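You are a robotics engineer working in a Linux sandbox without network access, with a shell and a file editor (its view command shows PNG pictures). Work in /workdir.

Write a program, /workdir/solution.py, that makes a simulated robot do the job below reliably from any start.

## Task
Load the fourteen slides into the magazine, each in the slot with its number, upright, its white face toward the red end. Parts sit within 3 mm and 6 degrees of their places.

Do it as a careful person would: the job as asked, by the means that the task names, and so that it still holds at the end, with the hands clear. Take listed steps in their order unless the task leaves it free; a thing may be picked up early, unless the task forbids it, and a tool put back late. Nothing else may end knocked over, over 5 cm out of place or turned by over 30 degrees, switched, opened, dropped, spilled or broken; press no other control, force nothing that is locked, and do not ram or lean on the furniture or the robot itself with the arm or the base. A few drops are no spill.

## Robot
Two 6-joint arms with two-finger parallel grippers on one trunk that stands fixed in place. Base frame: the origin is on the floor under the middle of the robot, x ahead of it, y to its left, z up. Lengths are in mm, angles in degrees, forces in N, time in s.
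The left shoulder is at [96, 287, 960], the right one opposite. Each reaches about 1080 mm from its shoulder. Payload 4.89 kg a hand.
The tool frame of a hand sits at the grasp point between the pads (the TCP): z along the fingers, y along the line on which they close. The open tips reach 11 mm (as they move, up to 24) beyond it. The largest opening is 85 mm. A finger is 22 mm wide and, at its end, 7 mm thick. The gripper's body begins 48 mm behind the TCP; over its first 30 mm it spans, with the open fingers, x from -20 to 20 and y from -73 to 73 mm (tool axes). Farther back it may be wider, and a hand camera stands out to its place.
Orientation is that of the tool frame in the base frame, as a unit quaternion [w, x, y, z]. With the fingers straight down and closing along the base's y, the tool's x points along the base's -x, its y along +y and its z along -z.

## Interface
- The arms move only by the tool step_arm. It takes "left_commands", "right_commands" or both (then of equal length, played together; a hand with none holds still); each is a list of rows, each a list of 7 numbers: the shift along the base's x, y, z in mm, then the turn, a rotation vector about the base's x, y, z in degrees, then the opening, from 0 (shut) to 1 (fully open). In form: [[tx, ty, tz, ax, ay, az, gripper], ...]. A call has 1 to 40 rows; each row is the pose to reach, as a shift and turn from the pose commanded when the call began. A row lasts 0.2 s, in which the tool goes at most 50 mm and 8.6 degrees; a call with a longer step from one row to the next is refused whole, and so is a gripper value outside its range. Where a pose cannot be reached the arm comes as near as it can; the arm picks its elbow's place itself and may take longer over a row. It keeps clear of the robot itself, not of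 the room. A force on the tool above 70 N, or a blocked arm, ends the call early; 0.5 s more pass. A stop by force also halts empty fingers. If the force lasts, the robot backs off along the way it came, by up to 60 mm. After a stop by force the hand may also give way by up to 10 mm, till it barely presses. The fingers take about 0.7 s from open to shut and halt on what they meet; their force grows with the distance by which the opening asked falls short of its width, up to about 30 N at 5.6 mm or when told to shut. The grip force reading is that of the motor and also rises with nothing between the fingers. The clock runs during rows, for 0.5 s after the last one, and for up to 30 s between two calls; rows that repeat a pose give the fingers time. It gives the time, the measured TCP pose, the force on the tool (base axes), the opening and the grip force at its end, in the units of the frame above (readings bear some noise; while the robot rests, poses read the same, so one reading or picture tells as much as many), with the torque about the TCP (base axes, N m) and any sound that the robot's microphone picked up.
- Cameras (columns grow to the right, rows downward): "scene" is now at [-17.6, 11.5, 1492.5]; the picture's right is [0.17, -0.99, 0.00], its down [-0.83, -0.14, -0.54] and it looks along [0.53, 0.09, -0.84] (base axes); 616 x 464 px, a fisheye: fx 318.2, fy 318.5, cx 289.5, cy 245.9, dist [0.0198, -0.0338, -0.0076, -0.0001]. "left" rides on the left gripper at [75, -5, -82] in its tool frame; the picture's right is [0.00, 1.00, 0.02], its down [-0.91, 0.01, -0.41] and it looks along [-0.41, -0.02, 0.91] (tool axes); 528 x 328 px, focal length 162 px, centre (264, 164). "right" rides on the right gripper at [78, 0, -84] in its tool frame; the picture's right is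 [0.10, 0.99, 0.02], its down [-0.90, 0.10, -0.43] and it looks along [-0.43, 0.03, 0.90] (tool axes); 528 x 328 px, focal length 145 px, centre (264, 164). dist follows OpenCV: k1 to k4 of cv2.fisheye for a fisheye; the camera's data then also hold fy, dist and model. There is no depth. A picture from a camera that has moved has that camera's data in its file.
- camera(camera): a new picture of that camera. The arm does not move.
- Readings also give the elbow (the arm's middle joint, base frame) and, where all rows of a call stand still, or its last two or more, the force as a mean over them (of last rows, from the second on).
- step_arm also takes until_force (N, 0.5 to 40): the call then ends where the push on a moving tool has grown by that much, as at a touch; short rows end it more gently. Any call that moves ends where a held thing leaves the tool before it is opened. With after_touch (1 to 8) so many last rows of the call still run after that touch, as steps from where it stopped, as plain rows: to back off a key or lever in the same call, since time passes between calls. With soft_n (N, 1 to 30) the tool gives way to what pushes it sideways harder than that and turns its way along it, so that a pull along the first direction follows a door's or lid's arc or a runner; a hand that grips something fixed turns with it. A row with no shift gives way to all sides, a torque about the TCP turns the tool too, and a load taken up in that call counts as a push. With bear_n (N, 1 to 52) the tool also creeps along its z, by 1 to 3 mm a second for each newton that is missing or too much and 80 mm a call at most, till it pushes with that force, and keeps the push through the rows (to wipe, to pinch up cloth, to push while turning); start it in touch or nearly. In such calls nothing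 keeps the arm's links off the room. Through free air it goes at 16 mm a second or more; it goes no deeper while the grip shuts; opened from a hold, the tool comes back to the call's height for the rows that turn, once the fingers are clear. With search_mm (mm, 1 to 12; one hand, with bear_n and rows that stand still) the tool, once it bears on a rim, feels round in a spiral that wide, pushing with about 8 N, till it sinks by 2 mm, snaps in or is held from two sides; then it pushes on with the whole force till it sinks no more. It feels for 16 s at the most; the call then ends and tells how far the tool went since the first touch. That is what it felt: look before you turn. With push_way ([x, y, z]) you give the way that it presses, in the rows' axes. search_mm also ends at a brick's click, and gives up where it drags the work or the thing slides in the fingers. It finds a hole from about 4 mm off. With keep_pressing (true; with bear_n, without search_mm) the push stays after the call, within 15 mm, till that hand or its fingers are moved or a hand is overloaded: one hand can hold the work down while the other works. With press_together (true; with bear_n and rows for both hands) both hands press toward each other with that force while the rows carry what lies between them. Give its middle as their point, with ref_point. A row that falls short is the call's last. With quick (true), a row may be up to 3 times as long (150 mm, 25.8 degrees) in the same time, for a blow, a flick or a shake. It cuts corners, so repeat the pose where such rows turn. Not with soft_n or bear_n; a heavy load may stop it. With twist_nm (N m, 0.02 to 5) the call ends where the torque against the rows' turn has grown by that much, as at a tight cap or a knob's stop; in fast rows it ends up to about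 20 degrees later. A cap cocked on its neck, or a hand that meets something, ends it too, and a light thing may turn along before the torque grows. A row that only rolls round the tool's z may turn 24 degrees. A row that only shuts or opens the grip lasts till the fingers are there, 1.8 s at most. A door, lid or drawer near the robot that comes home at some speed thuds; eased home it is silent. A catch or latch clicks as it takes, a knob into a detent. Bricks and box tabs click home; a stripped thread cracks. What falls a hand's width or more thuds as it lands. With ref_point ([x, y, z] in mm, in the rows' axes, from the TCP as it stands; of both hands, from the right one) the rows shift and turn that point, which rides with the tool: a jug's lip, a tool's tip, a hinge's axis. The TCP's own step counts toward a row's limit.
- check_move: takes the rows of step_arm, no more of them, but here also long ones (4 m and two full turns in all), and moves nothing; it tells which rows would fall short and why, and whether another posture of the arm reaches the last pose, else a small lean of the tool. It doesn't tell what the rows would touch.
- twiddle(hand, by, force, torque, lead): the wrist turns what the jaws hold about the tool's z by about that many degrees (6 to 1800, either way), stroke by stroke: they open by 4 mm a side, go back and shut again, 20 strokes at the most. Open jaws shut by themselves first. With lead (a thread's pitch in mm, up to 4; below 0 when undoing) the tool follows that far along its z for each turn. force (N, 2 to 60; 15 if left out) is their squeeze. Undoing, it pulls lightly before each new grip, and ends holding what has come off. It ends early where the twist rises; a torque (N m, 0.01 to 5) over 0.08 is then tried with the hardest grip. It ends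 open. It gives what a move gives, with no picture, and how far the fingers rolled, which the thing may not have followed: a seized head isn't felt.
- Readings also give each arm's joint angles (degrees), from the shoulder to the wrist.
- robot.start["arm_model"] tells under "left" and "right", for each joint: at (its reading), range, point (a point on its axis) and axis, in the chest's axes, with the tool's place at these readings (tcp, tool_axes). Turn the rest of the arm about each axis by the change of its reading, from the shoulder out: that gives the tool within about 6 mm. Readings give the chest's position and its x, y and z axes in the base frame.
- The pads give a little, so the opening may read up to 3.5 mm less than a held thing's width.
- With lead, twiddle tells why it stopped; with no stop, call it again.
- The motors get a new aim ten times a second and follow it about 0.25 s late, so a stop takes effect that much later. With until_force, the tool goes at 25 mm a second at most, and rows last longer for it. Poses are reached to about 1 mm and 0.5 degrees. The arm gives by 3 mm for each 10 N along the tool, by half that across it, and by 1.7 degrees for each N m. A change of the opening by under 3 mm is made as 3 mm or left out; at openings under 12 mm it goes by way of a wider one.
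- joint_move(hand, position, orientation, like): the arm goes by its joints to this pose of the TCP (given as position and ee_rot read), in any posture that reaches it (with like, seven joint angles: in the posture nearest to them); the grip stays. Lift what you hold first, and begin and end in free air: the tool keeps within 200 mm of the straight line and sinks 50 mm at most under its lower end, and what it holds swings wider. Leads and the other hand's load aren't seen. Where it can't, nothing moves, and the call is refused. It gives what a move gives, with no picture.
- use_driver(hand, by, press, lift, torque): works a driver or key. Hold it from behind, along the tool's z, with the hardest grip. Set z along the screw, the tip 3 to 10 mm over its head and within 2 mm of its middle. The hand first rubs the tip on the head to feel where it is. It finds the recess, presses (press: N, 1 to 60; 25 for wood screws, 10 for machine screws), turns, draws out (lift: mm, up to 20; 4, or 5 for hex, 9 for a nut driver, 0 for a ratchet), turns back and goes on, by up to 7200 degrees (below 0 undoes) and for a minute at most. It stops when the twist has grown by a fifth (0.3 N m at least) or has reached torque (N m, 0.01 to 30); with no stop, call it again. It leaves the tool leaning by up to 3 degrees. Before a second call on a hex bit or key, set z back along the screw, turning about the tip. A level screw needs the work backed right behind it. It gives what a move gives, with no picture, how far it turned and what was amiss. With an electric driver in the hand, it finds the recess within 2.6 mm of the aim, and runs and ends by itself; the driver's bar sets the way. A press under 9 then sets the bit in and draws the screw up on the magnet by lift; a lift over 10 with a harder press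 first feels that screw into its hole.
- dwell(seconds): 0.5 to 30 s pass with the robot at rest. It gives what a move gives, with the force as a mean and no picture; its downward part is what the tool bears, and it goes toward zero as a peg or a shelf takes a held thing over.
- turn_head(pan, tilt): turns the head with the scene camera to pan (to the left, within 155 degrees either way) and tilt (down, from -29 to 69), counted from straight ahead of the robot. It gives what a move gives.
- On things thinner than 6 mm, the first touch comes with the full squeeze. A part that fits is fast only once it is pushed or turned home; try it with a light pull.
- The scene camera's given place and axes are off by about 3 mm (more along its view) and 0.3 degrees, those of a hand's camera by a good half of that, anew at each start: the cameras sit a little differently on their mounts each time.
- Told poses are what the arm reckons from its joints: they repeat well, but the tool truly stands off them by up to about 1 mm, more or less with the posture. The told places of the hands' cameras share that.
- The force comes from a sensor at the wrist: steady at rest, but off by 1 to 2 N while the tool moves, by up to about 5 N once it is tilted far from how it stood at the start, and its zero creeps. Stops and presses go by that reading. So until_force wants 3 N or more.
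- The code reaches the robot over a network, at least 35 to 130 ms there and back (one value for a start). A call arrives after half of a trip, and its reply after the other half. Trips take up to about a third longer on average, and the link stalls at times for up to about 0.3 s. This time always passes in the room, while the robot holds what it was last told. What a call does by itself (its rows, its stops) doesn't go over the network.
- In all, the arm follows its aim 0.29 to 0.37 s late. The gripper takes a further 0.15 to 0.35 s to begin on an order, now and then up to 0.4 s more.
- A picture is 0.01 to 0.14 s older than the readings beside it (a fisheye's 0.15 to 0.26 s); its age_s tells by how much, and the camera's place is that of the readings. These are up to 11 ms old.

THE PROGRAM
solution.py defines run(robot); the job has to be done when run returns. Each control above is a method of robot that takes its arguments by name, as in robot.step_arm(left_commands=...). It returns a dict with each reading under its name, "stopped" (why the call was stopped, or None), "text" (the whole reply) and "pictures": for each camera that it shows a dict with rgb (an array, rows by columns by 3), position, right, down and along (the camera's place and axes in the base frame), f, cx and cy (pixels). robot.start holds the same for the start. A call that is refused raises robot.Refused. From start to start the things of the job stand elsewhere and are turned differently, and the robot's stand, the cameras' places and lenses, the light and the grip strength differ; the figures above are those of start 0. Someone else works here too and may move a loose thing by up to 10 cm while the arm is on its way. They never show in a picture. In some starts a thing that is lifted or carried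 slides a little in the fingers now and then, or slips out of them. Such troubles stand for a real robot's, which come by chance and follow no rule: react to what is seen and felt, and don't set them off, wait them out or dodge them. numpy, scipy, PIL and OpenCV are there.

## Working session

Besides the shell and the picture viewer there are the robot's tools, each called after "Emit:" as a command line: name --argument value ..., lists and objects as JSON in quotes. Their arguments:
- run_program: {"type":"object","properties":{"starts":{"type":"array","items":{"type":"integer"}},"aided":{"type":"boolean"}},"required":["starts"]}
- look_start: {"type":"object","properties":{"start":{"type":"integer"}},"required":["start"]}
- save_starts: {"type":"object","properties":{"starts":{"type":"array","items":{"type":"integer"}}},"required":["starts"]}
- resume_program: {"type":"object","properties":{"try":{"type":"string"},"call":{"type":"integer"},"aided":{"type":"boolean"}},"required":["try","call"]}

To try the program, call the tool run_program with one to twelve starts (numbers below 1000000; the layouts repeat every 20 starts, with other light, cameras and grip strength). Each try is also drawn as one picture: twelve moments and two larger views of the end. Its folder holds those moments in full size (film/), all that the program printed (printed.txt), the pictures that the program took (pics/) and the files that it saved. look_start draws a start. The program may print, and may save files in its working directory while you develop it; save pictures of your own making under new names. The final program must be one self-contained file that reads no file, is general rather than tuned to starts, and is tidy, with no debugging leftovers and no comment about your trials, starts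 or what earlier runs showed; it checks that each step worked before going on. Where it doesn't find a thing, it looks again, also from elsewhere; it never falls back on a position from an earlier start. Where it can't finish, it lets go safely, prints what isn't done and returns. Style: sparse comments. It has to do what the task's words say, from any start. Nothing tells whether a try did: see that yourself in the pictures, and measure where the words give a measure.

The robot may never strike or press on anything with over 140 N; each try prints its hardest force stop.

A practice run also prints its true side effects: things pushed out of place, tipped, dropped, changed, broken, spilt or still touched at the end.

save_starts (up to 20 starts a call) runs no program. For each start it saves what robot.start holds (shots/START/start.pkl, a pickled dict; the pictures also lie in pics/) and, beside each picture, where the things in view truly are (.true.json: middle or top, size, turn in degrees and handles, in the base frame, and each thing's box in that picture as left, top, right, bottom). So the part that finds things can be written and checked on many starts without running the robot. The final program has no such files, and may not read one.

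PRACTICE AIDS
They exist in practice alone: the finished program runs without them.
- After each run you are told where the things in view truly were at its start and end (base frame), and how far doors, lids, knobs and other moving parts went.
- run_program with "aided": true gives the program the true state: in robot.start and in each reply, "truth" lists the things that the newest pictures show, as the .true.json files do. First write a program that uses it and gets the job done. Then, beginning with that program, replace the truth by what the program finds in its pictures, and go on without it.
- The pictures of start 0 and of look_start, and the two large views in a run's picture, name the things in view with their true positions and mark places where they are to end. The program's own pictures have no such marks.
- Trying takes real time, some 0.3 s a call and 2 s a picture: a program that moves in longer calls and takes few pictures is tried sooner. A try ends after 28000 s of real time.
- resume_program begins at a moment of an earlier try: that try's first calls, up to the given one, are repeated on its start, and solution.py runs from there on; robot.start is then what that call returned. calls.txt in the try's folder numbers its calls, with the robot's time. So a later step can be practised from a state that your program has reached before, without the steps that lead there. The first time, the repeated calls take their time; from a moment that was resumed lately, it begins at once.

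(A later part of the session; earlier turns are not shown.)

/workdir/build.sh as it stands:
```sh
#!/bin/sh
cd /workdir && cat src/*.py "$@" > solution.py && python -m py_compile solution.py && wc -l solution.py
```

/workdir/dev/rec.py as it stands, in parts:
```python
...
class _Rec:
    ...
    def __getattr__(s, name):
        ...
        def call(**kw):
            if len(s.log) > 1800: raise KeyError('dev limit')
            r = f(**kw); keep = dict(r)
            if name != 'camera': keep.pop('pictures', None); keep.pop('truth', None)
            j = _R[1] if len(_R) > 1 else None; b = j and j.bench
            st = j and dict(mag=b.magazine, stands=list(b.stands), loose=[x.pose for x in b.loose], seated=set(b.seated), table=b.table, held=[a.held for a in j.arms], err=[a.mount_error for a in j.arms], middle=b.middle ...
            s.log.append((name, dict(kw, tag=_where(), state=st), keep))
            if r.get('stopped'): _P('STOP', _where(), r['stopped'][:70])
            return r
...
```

View /workdir/m1.png

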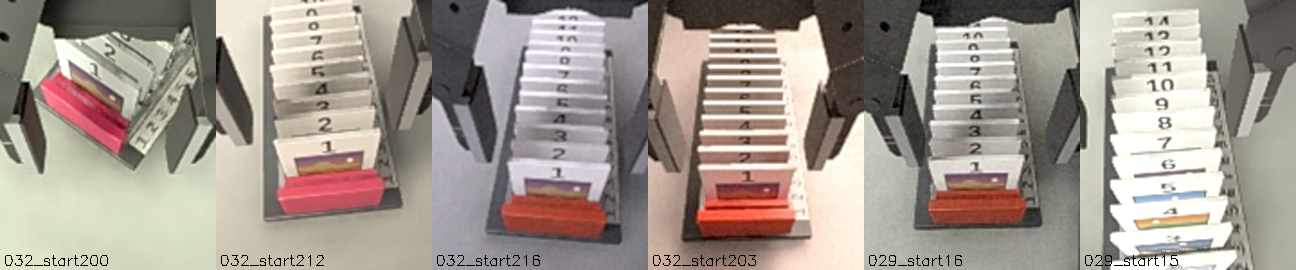

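Emit:
run_program --starts '[201,202,204,206,207,209,210]' --aided false

```text
start 201: the program ran to its end; ended at 3204 s after 1725 calls; force stops 0; side effects: none; picture: runs/033_start201/film.png
truly, at the start (base frame, mm): slide magazine middle [639.0, 47.0, 754.0], turned -166.0 degrees; mounted slide middle [650.0, 258.0, 772.0], turned 91.0 degrees; mounted slide middle [685.0, -275.0, 784.0], turned 67.0 degrees; mounted slide middle [717.0, -204.0, 784.0], turned 67.0 degrees; mounted slide middle [712.0, 415.0, 784.0], turned -89.0 degrees; mounted slide middle [777.0, 416.0, 796.0], turned -89.0 degrees; mounted slide middle [714.0, 337.0, 784.0], turned 91.0 degrees; mounted slide middle [696.0, -117.0, 771.0], turned -110.0 degrees; mounted slide middle [807.0, -159.0, 796.0], turned 66.0 degrees; mounted slide middle [748.0, -132.0, 784.0], turned 66.0 degrees; mounted slide middle [776.0, -230.0, 796.0], turned 66.0 degrees; mounted slide middle [634.0, 318.0, 771.0], turned 93.0 degrees; mounted slide middle [780.0, 260.0, 796.0], turned 90.0 degrees; mounted slide middle [715.0, 259.0, 784.0], turned -90.0 degrees; mounted slide middle [647.0, -165.0, 771.0], turned 58.0 degrees; sorting stand middle [714.0, 337.0, 759.0], turned -89.0 degrees
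truly, at the end (base frame, mm): slide magazine middle [639.0, 47.0, 754.0], turned -166.0 degrees; mounted slide middle [622.0, 42.0, 774.0], turned 104.0 degrees; mounted slide middle [685.0, -275.0, 784.0], turned 67.0 degrees; mounted slide middle [563.0, 29.0, 774.0], turned 104.0 degrees; mounted slide middle [657.0, 52.0, 774.0], turned 104.0 degrees; mounted slide middle [598.0, 36.0, 774.0], turned 104.0 degrees; mounted slide middle [681.0, 57.0, 774.0], turned 104.0 degrees; mounted slide middle [575.0, 31.0, 774.0], turned 104.0 degrees; mounted slide middle [645.0, 49.0, 774.0], turned 104.0 degrees; mounted slide middle [587.0, 34.0, 774.0], turned 104.0 degrees; mounted slide middle [715.0, 66.0, 774.0], turned 104.0 degrees; mounted slide middle [669.0, 54.0, 774.0], turned 104.0 degrees; mounted slide middle [610.0, 39.0, 774.0], turned 104.0 degrees; mounted slide middle [633.0, 45.0, 774.0], turned 103.0 degrees
Setback: a slide is not where it was seen
Setback: a slide is not where it was seen
Setback: a slide is not where it was seen
Setback: a slide is not where it was seen
Setback: a slide is not where it was seen
Not done: slides [2] are not in their slots.

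start 202: the program ran to its end; ended at 700 s after 444 calls; force stops 0; side effects: none; picture: runs/033_start202/film.png
truly, at the start (base frame, mm): slide magazine middle [609.0, 61.0, 749.0], turned 3.0 degrees; mounted slide middle [777.0, 191.0, 780.0], turned -70.0 degrees; mounted slide middle [634.0, -181.0, 780.0], turned 49.0 degrees; mounted slide middle [583.0, -241.0, 780.0], turned -131.0 degrees; mounted slide middle [722.0, 337.0, 780.0], turned -70.0 degrees; mounted slide middle [592.0, -151.0, 767.0], turned 58.0 degrees; mounted slide middle [625.0, -72.0, 767.0], turned 43.0 degrees; mounted slide middle [734.0, -165.0, 792.0], turned -131.0 degrees; mounted slide middle [783.0, 360.0, 792.0], turned 110.0 degrees; mounted slide middle [677.0, 236.0, 767.0], turned -71.0 degrees; mounted slide middle [683.0, -224.0, 792.0], turned -131.0 degrees; mounted slide middle [728.0, 176.0, 767.0], turned 108.0 degrees; mounted slide middle [838.0, 214.0, 792.0], turned -70.0 degrees; mounted slide middle [750.0, 264.0, 780.0], turned 110.0 degrees; mounted slide middle [685.0, -122.0, 780.0], turned -131.0 degrees; sorting stand middle [634.0, -181.0, 755.0], turned -131.0 degrees
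truly, at the end (base frame, mm): slide magazine middle [609.0, 61.0, 749.0], turned 3.0 degrees; mounted slide middle [626.0, 63.0, 769.0], turned -87.0 degrees; mounted slide middle [543.0, 59.0, 769.0], turned -87.0 degrees; mounted slide middle [686.0, 64.0, 769.0], turned -87.0 degrees; mounted slide middle [591.0, 60.0, 769.0], turned -87.0 degrees; mounted slide middle [651.0, 63.0, 769.0], turned -88.0 degrees; mounted slide middle [567.0, 59.0, 769.0], turned -87.0 degrees; mounted slide middle [675.0, 65.0, 769.0], turned -87.0 degrees; mounted slide middle [603.0, 61.0, 769.0], turned -87.0 degrees; mounted slide middle [662.0, 64.0, 769.0], turned -87.0 degrees; mounted slide middle [531.0, 58.0, 769.0], turned -88.0 degrees; mounted slide middle [579.0, 60.0, 769.0], turned -87.0 degrees; mounted slide middle [555.0, 59.0, 769.0], turned -87.0 degrees; mounted slide middle [639.0, 63.0, 769.0], turned -87.0 degrees; mounted slide middle [615.0, 61.0, 769.0], turned -87.0 degrees
All slides are in their slots.

start 204: the program ran to its end; ended at 789 s after 459 calls; force stops 0; side effects: none; picture: runs/033_start204/film.png
truly, at the start (base frame, mm): slide magazine middle [662.0, 75.0, 749.0], turned -165.0 degrees; mounted slide middle [788.0, 406.0, 792.0], turned 113.0 degrees; mounted slide middle [699.0, 283.0, 768.0], turned 113.0 degrees; mounted slide middle [729.0, 380.0, 780.0], turned 113.0 degrees; mounted slide middle [723.0, 203.0, 767.0], turned -67.0 degrees; mounted slide middle [790.0, 237.0, 780.0], turned 113.0 degrees; mounted slide middle [759.0, 309.0, 780.0], turned -66.0 degrees; mounted slide middle [849.0, 262.0, 792.0], turned 113.0 degrees; mounted slide middle [706.0, -193.0, 767.0], turned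 -96.0 degrees; mounted slide middle [820.0, -197.0, 792.0], turned -91.0 degrees; mounted slide middle [755.0, -196.0, 780.0], turned -91.0 degrees; mounted slide middle [691.0, -118.0, 768.0], turned 90.0 degrees; mounted slide middle [754.0, -274.0, 780.0], turned 89.0 degrees; mounted slide middle [821.0, -119.0, 792.0], turned 89.0 degrees; mounted slide middle [756.0, -118.0, 780.0], turned -91.0 degrees; sorting stand middle [755.0, -196.0, 755.0], turned -91.0 degrees
truly, at the end (base frame, mm): slide magazine middle [662.0, 75.0, 749.0], turned -165.0 degrees; mounted slide middle [645.0, 70.0, 769.0], turned 105.0 degrees; mounted slide middle [726.0, 91.0, 769.0], turned 105.0 degrees; mounted slide middle [587.0, 54.0, 769.0], turned 105.0 degrees; mounted slide middle [679.0, 79.0, 769.0], turned 105.0 degrees; mounted slide middle [621.0, 63.0, 769.0], turned 105.0 degrees; mounted slide middle [703.0, 86.0, 769.0], turned 105.0 degrees; mounted slide middle [599.0, 57.0, 769.0], turned 105.0 degrees; mounted slide middle [668.0, 76.0, 769.0], turned 105.0 degrees; mounted slide middle [610.0, 60.0, 769.0], turned 105.0 degrees; mounted slide middle [738.0, 95.0, 769.0], turned 105.0 degrees; mounted slide middle [691.0, 83.0, 769.0], turned 105.0 degrees; mounted slide middle [633.0, 68.0, 769.0], turned 105.0 degrees; mounted slide middle [656.0, 74.0, 769.0], turned 105.0 degrees
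All slides are in their slots.

start 206: the program ran to its end; ended at 897 s after 531 calls; force stops 0; side effects: none; picture: runs/033_start206/film.png
truly, at the start (base frame, mm): slide magazine middle [634.0, 104.0, 753.0], turned 88.0 degrees; mounted slide middle [740.0, -93.0, 795.0], turned 81.0 degrees; mounted slide middle [706.0, 359.0, 783.0], turned 93.0 degrees; mounted slide middle [767.0, 440.0, 795.0], turned -87.0 degrees; mounted slide middle [655.0, 342.0, 770.0], turned -89.0 degrees; mounted slide middle [710.0, 281.0, 783.0], turned 93.0 degrees; mounted slide middle [775.0, 284.0, 795.0], turned 93.0 degrees; mounted slide middle [676.0, -83.0, 783.0], turned -99.0 degrees; mounted slide middle [599.0, -149.0, 771.0], turned 81.0 degrees; mounted slide middle [602.0, -71.0, 770.0], turned 80.0 degrees; mounted slide middle [702.0, 437.0, 783.0], turned -87.0 degrees; mounted slide middle [663.0, -160.0, 783.0], turned 81.0 degrees; mounted slide middle [658.0, 268.0, 770.0], turned -83.0 degrees; mounted slide middle [727.0, -170.0, 795.0], turned -99.0 degrees; mounted slide middle [651.0, -237.0, 783.0], turned -99.0 degrees; sorting stand middle [663.0, -160.0, 758.0], turned -99.0 degrees
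truly, at the end (base frame, mm): slide magazine middle [634.0, 104.0, 753.0], turned 88.0 degrees; mounted slide middle [635.0, 122.0, 773.0], turned -1.0 degrees; mounted slide middle [631.0, 38.0, 773.0], turned -2.0 degrees; mounted slide middle [636.0, 182.0, 773.0], turned -2.0 degrees; mounted slide middle [633.0, 86.0, 773.0], turned -1.0 degrees; mounted slide middle [636.0, 146.0, 773.0], turned -2.0 degrees; mounted slide middle [632.0, 62.0, 773.0], turned -1.0 degrees; mounted slide middle [636.0, 170.0, 773.0], turned -1.0 degrees; mounted slide middle [634.0, 98.0, 773.0], turned -1.0 degrees; mounted slide middle [635.0, 158.0, 773.0], turned -2.0 degrees; mounted slide middle [632.0, 26.0, 773.0], turned -2.0 degrees; mounted slide middle [634.0, 75.0, 773.0], turned -2.0 degrees; mounted slide middle [633.0, 51.0, 773.0], turned -2.0 degrees; mounted slide middle [634.0, 134.0, 773.0], turned -2.0 degrees; mounted slide middle [633.0, 111.0, 773.0], turned -2.0 degrees
Setback: a slide is not where it was seen
All slides are in their slots.

start 207: the program ran to its end; ended at 696 s after 429 calls; force stops 0; side effects: none; picture: runs/033_start207/film.png
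truly, at the start (base frame, mm): slide magazine middle [605.0, 92.0, 747.0], turned -9.0 degrees; mounted slide middle [713.0, 390.0, 790.0], turned 73.0 degrees; mounted slide middle [532.0, 291.0, 765.0], turned 78.0 degrees; mounted slide middle [650.0, 408.0, 778.0], turned 73.0 degrees; mounted slide middle [628.0, 334.0, 778.0], turned 73.0 degrees; mounted slide middle [668.0, 240.0, 790.0], turned -107.0 degrees; mounted slide middle [606.0, 259.0, 778.0], turned 73.0 degrees; mounted slide middle [577.0, 340.0, 765.0], turned -101.0 degrees; mounted slide middle [677.0, -84.0, 790.0], turned 132.0 degrees; mounted slide middle [729.0, -142.0, 790.0], turned -48.0 degrees; mounted slide middle [681.0, -185.0, 778.0], turned -48.0 degrees; mounted slide middle [629.0, -127.0, 778.0], turned -48.0 degrees; mounted slide middle [733.0, -243.0, 778.0], turned 132.0 degrees; mounted slide middle [576.0, -181.0, 765.0], turned 130.0 degrees; mounted slide middle [637.0, -213.0, 765.0], turned -45.0 degrees; sorting stand middle [628.0, 334.0, 753.0], turned -107.0 degrees
truly, at the end (base frame, mm): slide magazine middle [605.0, 92.0, 747.0], turned -9.0 degrees; mounted slide middle [623.0, 90.0, 767.0], turned -99.0 degrees; mounted slide middle [540.0, 103.0, 767.0], turned -99.0 degrees; mounted slide middle [682.0, 80.0, 767.0], turned -99.0 degrees; mounted slide middle [587.0, 95.0, 767.0], turned -99.0 degrees; mounted slide middle [646.0, 85.0, 767.0], turned -99.0 degrees; mounted slide middle [564.0, 99.0, 767.0], turned -99.0 degrees; mounted slide middle [670.0, 82.0, 767.0], turned -99.0 degrees; mounted slide middle [599.0, 93.0, 767.0], turned -99.0 degrees; mounted slide middle [658.0, 84.0, 767.0], turned -99.0 degrees; mounted slide middle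 [528.0, 105.0, 767.0], turned -99.0 degrees; mounted slide middle [575.0, 97.0, 767.0], turned -99.0 degrees; mounted slide middle [552.0, 100.0, 767.0], turned -99.0 degrees; mounted slide middle [635.0, 87.0, 767.0], turned -99.0 degrees; mounted slide middle [611.0, 91.0, 767.0], turned -99.0 degrees
All slides are in their slots.

start 209: the program ran to its end; ended at 709 s after 441 calls; force stops 0; side effects: none; picture: runs/033_start209/film.png
truly, at the start (base frame, mm): slide magazine middle [638.0, 38.0, 766.0], turned 111.0 degrees; mounted slide middle [674.0, 312.0, 784.0], turned 93.0 degrees; mounted slide middle [691.0, 236.0, 784.0], turned 101.0 degrees; mounted slide middle [700.0, 407.0, 797.0], turned 103.0 degrees; mounted slide middle [718.0, 331.0, 797.0], turned 103.0 degrees; mounted slide middle [763.0, 422.0, 809.0], turned 103.0 degrees; mounted slide middle [799.0, 270.0, 809.0], turned -77.0 degrees; mounted slide middle [736.0, 255.0, 797.0], turned -77.0 degrees; mounted slide middle [638.0, -122.0, 797.0], turned -71.0 degrees; mounted slide middle [663.0, -196.0, 797.0], turned -71.0 degrees; mounted slide middle [565.0, -145.0, 784.0], turned -68.0 degrees; mounted slide middle [700.0, -101.0, 809.0], turned 109.0 degrees; mounted slide middle [688.0, -270.0, 797.0], turned 109.0 degrees; mounted slide middle [591.0, -228.0, 784.0], turned -81.0 degrees; mounted slide middle [725.0, -175.0, 809.0], turned 109.0 degrees; sorting stand middle [718.0, 331.0, 772.0], turned -77.0 degrees
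truly, at the end (base frame, mm): slide magazine middle [638.0, 38.0, 766.0], turned 111.0 degrees; mounted slide middle [631.0, 55.0, 786.0], turned 21.0 degrees; mounted slide middle [662.0, -24.0, 786.0], turned 21.0 degrees; mounted slide middle [611.0, 111.0, 786.0], turned 21.0 degrees; mounted slide middle [645.0, 21.0, 786.0], turned 21.0 degrees; mounted slide middle [623.0, 77.0, 786.0], turned 21.0 degrees; mounted slide middle [653.0, -1.0, 786.0], turned 21.0 degrees; mounted slide middle [615.0, 100.0, 786.0], turned 21.0 degrees; mounted slide middle [641.0, 32.0, 786.0], turned 20.0 degrees; mounted slide middle [619.0, 88.0, 786.0], turned 21.0 degrees; mounted slide middle [666.0, -35.0, 786.0], turned 21.0 degrees; mounted slide middle [648.0, 10.0, 786.0], turned 21.0 degrees; mounted slide middle [657.0, -12.0, 786.0], turned 20.0 degrees; mounted slide middle [628.0, 66.0, 786.0], turned 21.0 degrees; mounted slide middle [636.0, 43.0, 786.0], turned 21.0 degrees
All slides are in their slots.

start 210: the program ran to its end; ended at 765 s after 468 calls; force stops 0; side effects: none; picture: runs/033_start210/film.png
truly, at the start (base frame, mm): slide magazine middle [656.0, 16.0, 753.0], turned 33.0 degrees; mounted slide middle [767.0, 368.0, 784.0], turned -131.0 degrees; mounted slide middle [716.0, 309.0, 784.0], turned 49.0 degrees; mounted slide middle [664.0, 251.0, 784.0], turned 49.0 degrees; mounted slide middle [713.0, 208.0, 796.0], turned 48.0 degrees; mounted slide middle [565.0, -148.0, 772.0], turned 90.0 degrees; mounted slide middle [816.0, 325.0, 796.0], turned 49.0 degrees; mounted slide middle [686.0, 335.0, 771.0], turned 57.0 degrees; mounted slide middle [631.0, -226.0, 784.0], turned 90.0 degrees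; mounted slide middle [551.0, -222.0, 771.0], turned 95.0 degrees; mounted slide middle [696.0, -225.0, 796.0], turned -90.0 degrees; mounted slide middle [630.0, -148.0, 784.0], turned 90.0 degrees; mounted slide middle [631.0, -304.0, 784.0], turned 90.0 degrees; mounted slide middle [695.0, -147.0, 796.0], turned 90.0 degrees; mounted slide middle [615.0, 293.0, 772.0], turned 49.0 degrees; sorting stand middle [631.0, -226.0, 759.0], turned -90.0 degrees
truly, at the end (base frame, mm): slide magazine middle [656.0, 16.0, 753.0], turned 33.0 degrees; mounted slide middle [672.0, 25.0, 773.0], turned -57.0 degrees; mounted slide middle [601.0, -20.0, 773.0], turned -57.0 degrees; mounted slide middle [721.0, 59.0, 773.0], turned -57.0 degrees; mounted slide middle [642.0, 6.0, 773.0], turned -57.0 degrees; mounted slide middle [621.0, -7.0, 773.0], turned -57.0 degrees; mounted slide middle [711.0, 52.0, 773.0], turned -57.0 degrees; mounted slide middle [652.0, 12.0, 773.0], turned -57.0 degrees; mounted slide middle [702.0, 45.0, 773.0], turned -57.0 degrees; mounted slide middle [591.0, -27.0, 773.0], turned -57.0 degrees; mounted slide middle [632.0, -1.0, 773.0], turned -56.0 degrees; mounted slide middle [611.0, -14.0, 773.0], turned -57.0 degrees; mounted slide middle [682.0, 32.0, 773.0], turned -57.0 degrees; mounted slide middle [662.0, 19.0, 773.0], turned -57.0 degrees
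All slides are in their slots.
```

```bash
cd /workdir; cp -r src old/src033; sed -i 's/len(s.log) > 1800/len(s.log) > 900/' dev/rec.py; ./build.sh dev/rec.py
```

```text
1690 solution.py
```

Emit:
run_program --starts '[201,206]' --aided true

```text
start 201: the program ran to its end; ended at 1635 s after 900 calls; force stops 0; side effects: none; picture: runs/034_start201/film.png
truly, at the start (base frame, mm): slide magazine middle [639.0, 47.0, 754.0], turned -166.0 degrees; mounted slide middle [650.0, 258.0, 772.0], turned 91.0 degrees; mounted slide middle [685.0, -275.0, 784.0], turned 67.0 degrees; mounted slide middle [717.0, -204.0, 784.0], turned 67.0 degrees; mounted slide middle [712.0, 415.0, 784.0], turned -89.0 degrees; mounted slide middle [777.0, 416.0, 796.0], turned -89.0 degrees; mounted slide middle [714.0, 337.0, 784.0], turned 91.0 degrees; mounted slide middle [696.0, -117.0, 771.0], turned -110.0 degrees; mounted slide middle [807.0, -159.0, 796.0], turned 66.0 degrees; mounted slide middle [748.0, -132.0, 784.0], turned 66.0 degrees; mounted slide middle [776.0, -230.0, 796.0], turned 66.0 degrees; mounted slide middle [634.0, 318.0, 771.0], turned 93.0 degrees; mounted slide middle [780.0, 260.0, 796.0], turned 90.0 degrees; mounted slide middle [715.0, 259.0, 784.0], turned -90.0 degrees; mounted slide middle [647.0, -165.0, 771.0], turned 58.0 degrees; sorting stand middle [714.0, 337.0, 759.0], turned -89.0 degrees
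truly, at the end (base frame, mm): slide magazine middle [639.0, 47.0, 754.0], turned -166.0 degrees; mounted slide middle [622.0, 42.0, 774.0], turned 104.0 degrees; mounted slide middle [685.0, -275.0, 784.0], turned 67.0 degrees; mounted slide middle [563.0, 27.0, 774.0], turned 104.0 degrees; mounted slide middle [657.0, 51.0, 774.0], turned 104.0 degrees; mounted slide middle [599.0, 36.0, 774.0], turned 104.0 degrees; mounted slide middle [680.0, 56.0, 774.0], turned 104.0 degrees; mounted slide middle [575.0, 31.0, 774.0], turned 104.0 degrees; mounted slide middle [645.0, 48.0, 774.0], turned 104.0 degrees; mounted slide middle [587.0, 34.0, 774.0], turned 104.0 degrees; mounted slide middle [715.0, 66.0, 774.0], turned 104.0 degrees; mounted slide middle [668.0, 54.0, 774.0], turned 104.0 degrees; mounted slide middle [691.0, 60.0, 774.0], turned 104.0 degrees; mounted slide middle [610.0, 40.0, 774.0], turned 104.0 degrees; mounted slide middle [633.0, 45.0, 774.0], turned 104.0 degrees; sorting stand middle [716.0, -204.0, 759.0], turned -114.0 degrees
617, in run
    attempt(job.load_all)
    ~~~~~~~^^^^^^^^^^^^^^
  File "solution.py", line 1207, in attempt
    step(*arguments)
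    ~~~~^^^^^^^^^^^^
  File "solution.py", line 1608, in load_all
    attempt(self.survey, bench.magazine[:3, 3])
    ~~~~~~~^^^^^^^^^^^^^^^^^^^^^^^^^^^^^^^^^^^^
  File "solution.py", line 1207, in attempt
    step(*arguments)
    ~~~~^^^^^^^^^^^^
  File "solution.py", line 1654, in g
    try: r = f(*a, **k)
             ~^^^^^^^^^
  File "solution.py", line 1304, in survey
    views.append(self.look(arm))
                 ~~~~~~~~~^^^^^
  File "solution.py", line 870, in look
    picture = self.robot.camera(camera=arm.name)["pictures"][arm.name]
              ~~~~~~~~~~~~~~~~~^^^^^^^^^^^^^^^^^
  File "solution.py", line 1641, in call
    if len(s.log) > 900: raise KeyError('dev limit')
                         ^^^^^^^^^^^^^^^^^^^^^^^^^^^
KeyError: 'dev limit'

setbacks 5 round 1 MB 523

start 206: the program ran to its end; ended at 898 s after 519 calls; force stops 0; side effects: none; picture: runs/034_start206/film.png
truly, at the start (base frame, mm): slide magazine middle [634.0, 104.0, 753.0], turned 88.0 degrees; mounted slide middle [740.0, -93.0, 795.0], turned 81.0 degrees; mounted slide middle [706.0, 359.0, 783.0], turned 93.0 degrees; mounted slide middle [767.0, 440.0, 795.0], turned -87.0 degrees; mounted slide middle [655.0, 342.0, 770.0], turned -89.0 degrees; mounted slide middle [710.0, 281.0, 783.0], turned 93.0 degrees; mounted slide middle [775.0, 284.0, 795.0], turned 93.0 degrees; mounted slide middle [676.0, -83.0, 783.0], turned -99.0 degrees; mounted slide middle [599.0, -149.0, 771.0], turned 81.0 degrees; mounted slide middle [602.0, -71.0, 770.0], turned 80.0 degrees; mounted slide middle [702.0, 437.0, 783.0], turned -87.0 degrees; mounted slide middle [663.0, -160.0, 783.0], turned 81.0 degrees; mounted slide middle [658.0, 268.0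, 770.0], turned -83.0 degrees; mounted slide middle [727.0, -170.0, 795.0], turned -99.0 degrees; mounted slide middle [651.0, -237.0, 783.0], turned -99.0 degrees; sorting stand middle [663.0, -160.0, 758.0], turned -99.0 degrees
truly, at the end (base frame, mm): slide magazine middle [634.0, 104.0, 753.0], turned 88.0 degrees; mounted slide middle [634.0, 121.0, 773.0], turned -2.0 degrees; mounted slide middle [633.0, 38.0, 773.0], turned -2.0 degrees; mounted slide middle [635.0, 182.0, 773.0], turned -2.0 degrees; mounted slide middle [634.0, 86.0, 773.0], turned -2.0 degrees; mounted slide middle [635.0, 145.0, 773.0], turned -2.0 degrees; mounted slide middle [632.0, 62.0, 773.0], turned -2.0 degrees; mounted slide middle [635.0, 170.0, 773.0], turned -2.0 degrees; mounted slide middle [634.0, 98.0, 773.0], turned -2.0 degrees; mounted slide middle [636.0, 158.0, 773.0], turned -2.0 degrees; mounted slide middle [631.0, 26.0, 773.0], turned -1.0 degrees; mounted slide middle [633.0, 74.0, 773.0], turned -2.0 degrees; mounted slide middle [632.0, 50.0, 773.0], turned -2.0 degrees; mounted slide middle [635.0, 134.0, 773.0], turned -2.0 degrees; mounted slide middle [634.0, 110.0, 773.0], turned -2.0 degrees
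All slides are in their slots.
setbacks 2 round 0 MB 470
```

```bash
cd /workdir && grep -n Setback runs/034_start20[16]/notes.txt; cat runs/034_start201/printed.txt | head -30; ls dev; wc -l src/*.py
```

```text
runs/034_start201/notes.txt:183:301 Setback: a slide is not where it was seen
runs/034_start201/notes.txt:245:388 Setback: a slide is not where it was seen
runs/034_start201/notes.txt:284:464 Setback: a slide is not where it was seen
runs/034_start201/notes.txt:320:535 Setback: a slide is not where it was seen
runs/034_start201/notes.txt:366:619 Setback: a slide is not where it was seen
runs/034_start206/notes.txt:120:208 Setback: the slide slipped out of the left hand
runs/034_start206/notes.txt:146:249 Setback: the slide slipped out of the right hand
617, in run
    attempt(job.load_all)
    ~~~~~~~^^^^^^^^^^^^^^
  File "solution.py", line 1207, in attempt
    step(*arguments)
    ~~~~^^^^^^^^^^^^
  File "solution.py", line 1608, in load_all
    attempt(self.survey, bench.magazine[:3, 3])
    ~~~~~~~^^^^^^^^^^^^^^^^^^^^^^^^^^^^^^^^^^^^
  File "solution.py", line 1207, in attempt
    step(*arguments)
    ~~~~^^^^^^^^^^^^
  File "solution.py", line 1654, in g
    try: r = f(*a, **k)
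             ~^^^^^^^^^
  File "solution.py", line 1304, in survey
    views.append(self.look(arm))
                 ~~~~~~~~~^^^^^
  File "solution.py", line 870, in look
    picture = self.robot.camera(camera=arm.name)["pictures"][arm.name]
              ~~~~~~~~~~~~~~~~~^^^^^^^^^^^^^^^^^
  File "solution.py", line 1641, in call
    if len(s.log) > 900: raise KeyError('dev limit')
                         ^^^^^^^^^^^^^^^^^^^^^^^^^^^
KeyError: 'dev limit'

setbacks 5 round 1 MB 523
_all.py
bands.pkl
cal.pkl
cal0.pkl
cands.pkl
chk.py
common.py
data.py
drop.py
ed.py
ends.py
ex1.py
ex2.py
ex3.py
ex4.py
ex5.py
ex6.py
ex7.py
ex8.py
font.pkl
frames.pkl
geo1.py
holds.pkl
lib0.py
mkdrop.sh
mkholds.py
mksv.py
moved.py
n.sh
rec.py
rp.py
rp2.py
rp3.py
setfont.py
surv013.pkl
surv014.pkl
sv.py
sv_017_start20.pkl
sv_017_start40.pkl
sv_019_start23.pkl
sv_019_start42.pkl
sv_019_start60.pkl
sv_020_start28.pkl
sv_020_start49.pkl
sv_021_start43.pkl
sv_021_start45.pkl
sv_021_start61.pkl
sv_021_start64.pkl
t1.py
t10.py
t11.py
t12.py
t13.py
t14.py
t15.py
t16.py
t17.py
t18.py
t19.py
t2.py
t20.py
t21.py
t22.py
t23.py
t24.py
t25.py
t26.py
t27.py
t28.py
t29.py
t3.py
t30.py
t31.py
t32.py
t33.py
t34.py
t35.py
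t36.py
t37.py
t38.py
t39.py
t4.py
t40.py
t41.py
t42.py
t43.py
t44.py
t45.py
t5.py
t50.py
t51.py
t52.py
t53.py
t54.py
t55.py
t56.py
t57.py
t58.py
t6.py
t60.py
t61.py
t62.py
t63.py
t64.py
t65.py
t66.py
t67.py
t68.py
t7.py
t8.py
t9.py
tail.py
vis.py
  185 src/a_geom.py
  547 src/b_vision.py
  141 src/c_arm.py
  328 src/d_plan.py
  421 src/e_job.py
 1622 total
```

```bash
cd /workdir && cat src/e_job.py
```

```text
# ---------------------------------------------------------------- the job

def attempt(step, *arguments):
    """Runs a step and tells whether it worked."""
    try:
        step(*arguments)
    except (Trouble, ValueError, cv2.error) as trouble:
        print(f"Setback: {trouble}")
        return False
    return True


class Job(Rig):

    def __init__(self, robot):
        super().__init__(robot)
        self.bench = Bench(self.arms)

    def travel(self, arm, *goals):
        self.park(self.other(arm))
        self.busy = arm
        self.cross(arm, *goals)

    def cross(self, arm, *goals):
        """Goes by the poses, over everything on the table, and comes down gently to the last."""
        body = joined([gripper_boxes(SIDE), NOTHING if arm.held is None else arm.held @ SLIDE_BOX])
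        hang = max(pose[2, 3] - lowest(pose @ body).min() for pose in [arm.aim, *arm.path(goals, 45)])
        start, *above = [shift(z=max(0, self.bench.table + CEILING + hang - pose[2, 3])) @ pose
                         for pose in (arm.aim, *goals)]
        self.move(arm, start, start, *self.bench.plan_detour(arm, start, above[0]), *above,
                  speed=45 if arm.held is None else 30)
        if distance(above[-1], goals[-1]) > 0.5:
            self.ease(arm, goals[-1])

    def park(self, *arms):
        for arm in arms or self.arms:
            if distance(arm.aim, arm.home) > 20:
                self.cross(arm, arm.home)

    def gaze(self, pan, tilt):
        self.robot.turn_head(pan=pan, tilt=tilt)
        return View(self.robot.camera(camera="scene")["pictures"]["scene"])

    def overview(self):
        """Finds the table, the stands and the magazine with the head's camera."""
        bench, findings = self.bench, []
        self.park()
        for direction in GAZES:
            view = self.gaze(*direction)
            if direction == GAZES[0]:
                bench.room = find_room(view, bench.table)
            stands = find_stands(view, bench.room)
            guesses = displaced(bench.magazine) if bench.seated else red_ended(view, bench.room)
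            share, magazine = find_magazine(view, guesses, stands)
            if share > 0.5:
                findings.append((len(stands) + share, stands, magazine))
            if share > 0.6 and len(stands) == 2:
                break
        if not findings:
            raise Trouble("the magazine is not to be seen")
        _, bench.stands, magazine = max(findings, key=itemgetter(0))
        if not bench.seated or distance(magazine, bench.magazine) > 12:
            bench.magazine = magazine
        bench.middle, bench.loose = np.mean([bench.magazine, *bench.stands], axis=0)[:3, 3], []

    def feel_table(self, spot):
        arm = self.bench.nearest_arms(spot)[0]
        low, high = (shift(*spot[:2], height + tip_reach(0)) @ DOWN for height in TABLE_RANGE)
        arm.opening = 0.0
        self.travel(arm, high)
        if not self.feel(arm, low):
            raise Trouble("the table was not felt")
        self.bench.table = arm.pose[2, 3] - tip_reach(0) + 0.5
        self.move(arm, shift(z=CEILING) @ arm.aim)
        arm.opening = WIDE

    def calibrate_camera(self, arm):
        bench = self.bench
        for swing, least in ((0, 0.85), (30, 0.82), (-30, 0.78)):
            views = []
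            for tool in bench.plan_calibration(arm, swing):
                self.travel(arm, tool)
                views.append(self.look(arm))
            if len(views) >= 3:
                rough = track_magazine(bench.magazine, views)[1]
                share, magazine, error = calibrate(right_way_round(rough, views), views)
                if share > least:
                    bench.magazine, arm.mount_error = magazine, arm.mount_error @ error
                    return
            self.overview()
        raise Trouble(f"the {arm.name} camera does not show the magazine")

    def survey(self, centre):
        """Looks at a place from three sides and takes in what is there."""
        bench, views = self.bench, []
        plan = bench.plan_survey(centre)
        if plan is None:
            raise Trouble("a place is out of the hands' sight")
        arm, tools = plan
        arm.opening = FULL_OPENING
        for tool in tools:
            self.travel(arm, tool)
            views.append(self.look(arm))
        if not self.follow_fixtures(views, centre):
            self.overview()
            self.follow_fixtures(views, centre)
        bench.loose = [slide for slide in bench.loose if not within(slide.pose, centre, 130)]
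        bench.discover(views, centre)
        if within(bench.magazine, centre, 130):
            self.inspect([slot for slot in NUMBERS if bench.occupied(slot, views) != (slot in bench.seated)])

    def follow_fixtures(self, views, centre):
        """Sharpens the poses of what stands near the middle of the views; tells whether it is still there."""
        bench, shares = self.bench, [1.0]
        for k, stand in enumerate(bench.stands):
            if within(stand, centre, 150):
                share, bench.stands[k] = max((track(STAND, pose, views, (5, 5, 0, 0, 0, 2))
                                              for pose in (stand, stand @ FLIP)), key=itemgetter(0))
                shares.append(share + 0.28)
        if within(bench.magazine, centre, 150):
            views = [view.among(bench.loaded()) for view in views]
            share, bench.magazine = track_magazine(bench.magazine, views)
            if not bench.seated:
                bench.magazine = right_way_round(bench.magazine, views)
            shares.append(share)
        return min(shares) > 0.78

    def search(self, place, count):
        """Surveys a place, the stands, the magazine and then the table, until all slides are accounted for."""
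        bench = self.bench
        place = np.array([*place[:2], bench.table])
        grid = apply(bench.room, list(product((190, 400, 610), range(190, 1100, 220), [0])))
        grid = [area for area in grid if bench.plan_survey(area)]
        visited = []
        while len(visited) < count and (not visited or bench.missing() > 0):
            groups = [place], [pose[:3, 3] for pose in (*bench.stands, bench.magazine)], grid
            areas = [area for group in groups for area in sorted(group, key=lambda area: length(area - place))
                     if all(length(area - done) > (80 if group is grid else 50) for done in visited)]
            if not areas:
                return
            visited.append(areas[0])
            attempt(self.survey, areas[0])

    def sight_slide(self, arm, slide):
        """Makes sure that the slide is still there, sharpens its pose and tries to read it."""
        hiding = self.bench.obstacles(slide)
        view = self.look(arm).among(hiding)
        views = [view, *[old.among(hiding) for old in slide.views]]
        _, pose = refine_slide(slide.pose, views, credit=0.8, height=self.bench.step_height(slide.pose))
        if slide_rating([view], pose[None], 2.0, credit=0.8)[0] > 0.3:
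            slide.pose, slide.views = pose, [*slide.views, view]
        elif not view.dazzled(slide.pose):
            raise Trouble("a slide is not where it was seen")
        slide.pose = slide.read(view, slide.pose)

    def approach(self, arm, slide, tool):
        """Comes down to a pose near a slide, after a look from above."""
        if length(difference(arm.aim, tool)) > 20:
            tips = lowest(tool @ PADS).min()
            self.travel(arm, shift(z=max(0, self.bench.table + CEILING - tips)) @ tool)
            self.sight_slide(arm, slide)
        self.ease(arm, tool)
        self.sight_slide(arm, slide)

    def examine(self, slide):
        """Looks for the number on both faces of a standing slide; a face that can't be seen is taken to be white."""
        bench = self.bench
        for _ in range(2):
            plan = bench.plan_peek(slide.pose, bench.nearest_arms(slide.pose[:3, 3]), len(bench.failures(slide)))
            if plan is None or slide.evidence.any() or slide.pose[2, 2] > -0.85:
                return
            self.busy, tool = plan
            self.busy.opening = WIDE
            self.approach(self.busy, slide, tool)
            if not slide.evidence.any():
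                slide.pose = slide.pose @ FLIP

    def close_on(self, arm, pose):
        self.grip(arm, SQUEEZE)
        if abs(arm.width - SIDE) > 3:
            raise Trouble(f"the {arm.name} hand did not get hold of the slide")
        hold = inv(arm.pose) @ pose
        arm.held = shift(y=-hold[1, 3]) @ hold

    def pick(self, slide):
        arm, hold, opening = self.bench.plan_pick(slide)
        self.busy, arm.opening = arm, opening
        tool = slide.pose @ inv(hold)
        top = 2 * slide.pose[2, 3] - lowest(slide.pose @ SLIDE_BOX)[0]
        self.approach(arm, slide, backed(tool, max(15, top + 6 - lowest(tool @ PADS).min())))
        tool = min(slide.pose @ SYMMETRIES @ inv(hold), key=lambda pose: length(difference(tool, pose)))
        if self.feel(arm, backed(tool, 14), backed(tool, 0 if firm(hold) else -7)):
            self.move(arm, backed(arm.aim, TIP - tip_reach(opening) - 1))
            if not contact(inv(backed(arm.aim, -3)) @ slide.pose):
                raise Trouble("the fingers met something before they were round the slide")
        self.close_on(arm, slide.pose)
        self.bench.loose.remove(slide)
        self.move(arm, shift(z=25) @ arm.aim, speed=10)
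        if not self.sight_hold(arm, slide):
            self.feel(arm, shift(z=-25) @ arm.aim)
            arm.held = None
            raise Trouble("what was lifted does not look like a slide")
        return arm

    def sight_hold(self, arm, slide, *viewers):
        """Sees how the slide sits in the fingers and tries to read it. Tells whether it looks like a slide."""
        hiding = joined([self.bench.obstacles(), *[hand.pose @ finger_boxes(hand.width) for hand in self.arms]])
        views = [self.look(viewer).among(hiding).relative_to(arm.pose) for viewer in (arm, *viewers)]
        rating, hold = find_hold(arm.held, views)
        if rating > 0.3:
            arm.held = hold
        for view in views:
            arm.held = slide.read(view, arm.held)
        return rating > 0.2 or views[0].dazzled(arm.held)

    @contextmanager
    def meeting(self, holder, tool, other_tool):
        """Brings the hands together, and afterwards draws back the one that is empty."""
        other = self.other(holder)
        other.opening = WIDE
        self.travel(holder, tool)
        self.cross(other, other_tool @ shift(z=-STANDOFF))
        try:
            yield
        finally:
            for arm in (other, holder):
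                if arm.held is None:
                    self.grip(arm, WIDE)
                    self.move(arm, arm.aim @ shift(z=-STANDOFF), speed=20)

    def show(self, holder, slide, face):
        viewer, hold = self.other(holder), holder.held @ face
        pose, other = self.bench.plan_show(holder, viewer, hold)
        with self.meeting(holder, pose @ inv(hold), pose @ inv(other)):
            self.move(viewer, pose @ inv(other), speed=25)
            self.sight_hold(holder, slide, viewer)

    def identify(self, arm, slide):
        """The number of the held slide, if need be with the help of the other hand's camera."""
        seated = self.bench.seated
        if not slide.evidence.any() and facing(arm.told_mount[:3, 3], arm.held) > 0:
            arm.held = arm.held @ FLIP
        if slide.number(seated) is None:
            slide.evidence[:] = 0
            self.show(arm, slide, np.eye(4))
        if slide.number(seated) is None:
            self.show(arm, slide, np.eye(4) if slide.evidence.any() else FLIP)
        if slide.number(seated) is None:
            raise Trouble("a slide's number cannot be read")
        return slide.number(seated)

    def hand_over(self, giver, slide, number):
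        taker = self.other(giver)
        pose, hold = self.bench.plan_handover(giver, taker, number)
        with self.meeting(giver, pose @ inv(giver.held), pose @ inv(hold)):
            self.move(taker, pose @ inv(hold) @ shift(z=-25), speed=25)
            self.sight_hold(giver, slide, taker)
            tool = giver.pose @ giver.held @ inv(hold)
            self.ease(taker, tool @ shift(z=-20), tool)
            self.close_on(taker, giver.pose @ giver.held)
            giver.held, self.busy = None, taker
        self.sight_hold(taker, slide, giver)
        return taker

    def sight_magazine(self, arm, view):
        """Sharpens the magazine's pose from close by. Gives the share of its outline that was found."""
        bench = self.bench
        hiding = joined([bench.loaded(), NOTHING if arm.held is None else arm.pose @ arm.held @ SLIDE_BOX])
        share, magazine = fit(MAGAZINE, bench.magazine, [view.among(hiding)], (0.5, 1.5, 0, 0, 0, 0.5))
        if share > IN_PLACE:
            bench.magazine = magazine
        return share

    def line_up(self, arm, slide, slot, face):
        """Brings the slide over a slot from the magazine's side."""
        bench = self.bench
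        for least in (IN_PLACE, IN_PLACE, 0.55):
            above = shift(z=64) @ slot_pose(bench.magazine, slot) @ face @ inv(arm.held)
            aside = np.copysign(80, apply(inv(bench.magazine), arm.aim[:3, 3])[1])
            beside = shift(*bench.magazine[:3, 1] * aside) @ above
            there = distance(arm.aim, above) < 60
            self.travel(arm, beside if bench.allows(arm, beside, above) and not there else above, above)
            if self.sight_magazine(arm, self.look(arm)) > least:
                self.sight_hold(arm, slide)
                return
            self.survey(bench.magazine[:3, 3])
        raise Trouble("the magazine is not where it was seen")

    def insert(self, arm, slide, slot, face=np.eye(4)):
        bench = self.bench
        for again, offsets in enumerate(PROBES):
            if again and bench.plan_survey(bench.magazine[:3, 3]):
                self.survey(bench.magazine[:3, 3])
            self.line_up(arm, slide, slot, face)
            seat, height = slot_pose(bench.magazine, slot) @ face, min(release_height(arm.held), 12.5)
            for k, offset in enumerate(offsets):
                goal = shift(*bench.magazine[:2, :2] @ offset, height) @ seat @ inv(arm.held)
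                lifted = shift(z=5 if k else 0) @ arm.aim
                self.move(arm, lifted, shift(z=lifted[2, 3] - goal[2, 3]) @ goal, speed=10)
                self.feel(arm, goal)
                short = arm.pose[2, 3] - goal[2, 3]
                if short < 2.5 and self.sight_magazine(arm, self.look(arm)) > 0.55:
                    arm.held, slide.pose, slide.views = None, seat, []
                    self.grip(arm, WIDE)
                    return
                if not 2.5 < short < 18:
                    break
        raise Trouble(f"the slide does not go into slot {slot}")

    def inspect(self, slots):
        """Reads slides in the magazine; only those that show the right number at the right place count as seated."""
        bench = self.bench
        for slot in slots:
            for tries in range(2):
                arms = [arm for arm in (self.busy, self.other(self.busy)) if arm.held is None]
                plan = bench.plan_peek(slot_pose(bench.magazine, slot), arms, tries + bench.round)
                if plan is None or self.read_slot(*plan, slot):
                    break

    def read_slot(self, arm, tool, slot):
        """Tells whether a slot is in order: either empty, or holding its own slide."""
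        bench = self.bench
        arm.opening = WIDE
        self.travel(arm, tool)
        view = self.look(arm)
        share = self.sight_magazine(arm, view)
        seat = slot_pose(bench.magazine, slot)
        match = read_band(view, seat)
        bench.loose = [slide for slide in bench.loose if distance(slide.pose, seat) > 6]
        if match[NUMBERS.index(slot)] > max(0.72, match.max() - 0.04):
            bench.seated.add(slot)
            return True
        if share < 0.55:
            raise Trouble("the magazine is not where it was seen")
        bench.seated.discard(slot)
        if not bench.occupied(slot, [view]):
            return True
        bench.loose.append(Slide(seat, [view]))
        return False

    def load(self, slide):
        bench = self.bench
        self.examine(slide)
        arm = self.pick(slide)
        number = self.identify(arm, slide)
        self.inspect(bench.seated & {number})
        if number in bench.seated:
            raise Trouble(f"a second slide reads {number}")
        for regrips in range(5):
            if bench.fits(arm, arm.held, number, margin=False):
                break
            if not regrips and (stopover := bench.plan_stopover(arm, arm.held, margin=False)):
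                self.insert(arm, slide, *stopover)
                bench.loose.append(slide)
                arm = self.pick(slide)
            else:
                arm = self.hand_over(arm, slide, number)
        else:
            raise Trouble(f"slide {number} does not come upright")
        self.insert(arm, slide, number)
        bench.seated.add(number)
        self.inspect([number])
        if number not in bench.seated:
            raise Trouble(f"slide {number} is not seen in its slot")

    def let_go(self):
        """Empties both hands: what one still holds is set down on the bare table."""
        for arm in sorted(self.arms, key=lambda arm: arm.held is not None):
            if arm.held is not None:
                with suppress(Trouble):
                    tool = shift(*self.bench.bare_spot()) @ DOWN
                    sunk = self.bench.table - lowest(tool @ joined([PADS, arm.held @ SLIDE_BOX])).min()
                    self.travel(arm, shift(z=sunk + 40) @ tool)
                    self.feel(arm, shift(z=sunk - 10) @ tool)
                arm.held = None
            if arm.opening < NARROW:
                self.grip(arm, min(max(NARROW, arm.width + 6), FULL_OPENING))

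    def prepare(self):
        """Finds the room, the table and the fixtures, and calibrates the hands' cameras on the magazine."""
        self.bench.room = find_room(self.gaze(*GAZES[0]), self.bench.table)
        self.overview()
        for _ in range(3):
            spot = self.bench.bare_spot()
            self.feel_table(spot)
            self.overview()
            if self.bench.clearance(spot) > 40:
                break
        calibrated = [attempt(self.calibrate_camera, arm) for arm in self.arms]
        if not any(calibrated):
            raise Trouble("neither hand finds the magazine")

    def load_all(self):
        """Loads every slide that is known; each further round first searches for the missing ones."""
        bench = self.bench
        for stand in bench.stands:
            attempt(self.survey, stand[:3, 3])
        while bench.round < len(STANCES):
            if bench.round:
                attempt(self.overview)
                self.search(bench.magazine[:3, 3], 20)
            while len(bench.setbacks) < 40 and (slide := bench.next_slide()):
                if not attempt(self.load, slide):
                    bench.setbacks.append((slide.pose, self.busy.pose))
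                    attempt(self.let_go)
                    self.search(self.busy.pose[:3, 3], 8)
            attempt(self.survey, bench.magazine[:3, 3])
            if attempt(self.inspect, NUMBERS) and len(bench.seated) == len(NUMBERS):
                return
            bench.round += 1


def run(robot):
    job = Job(robot)
    if any(attempt(job.prepare) for _ in range(3)):
        attempt(job.load_all)
    attempt(job.let_go)
    for arm in job.arms:
        attempt(job.park, arm)
    missing = sorted(set(NUMBERS) - job.bench.seated)
    print(f"Not done: slides {missing} are not in their slots." if missing else "All slides are in their slots.")
```

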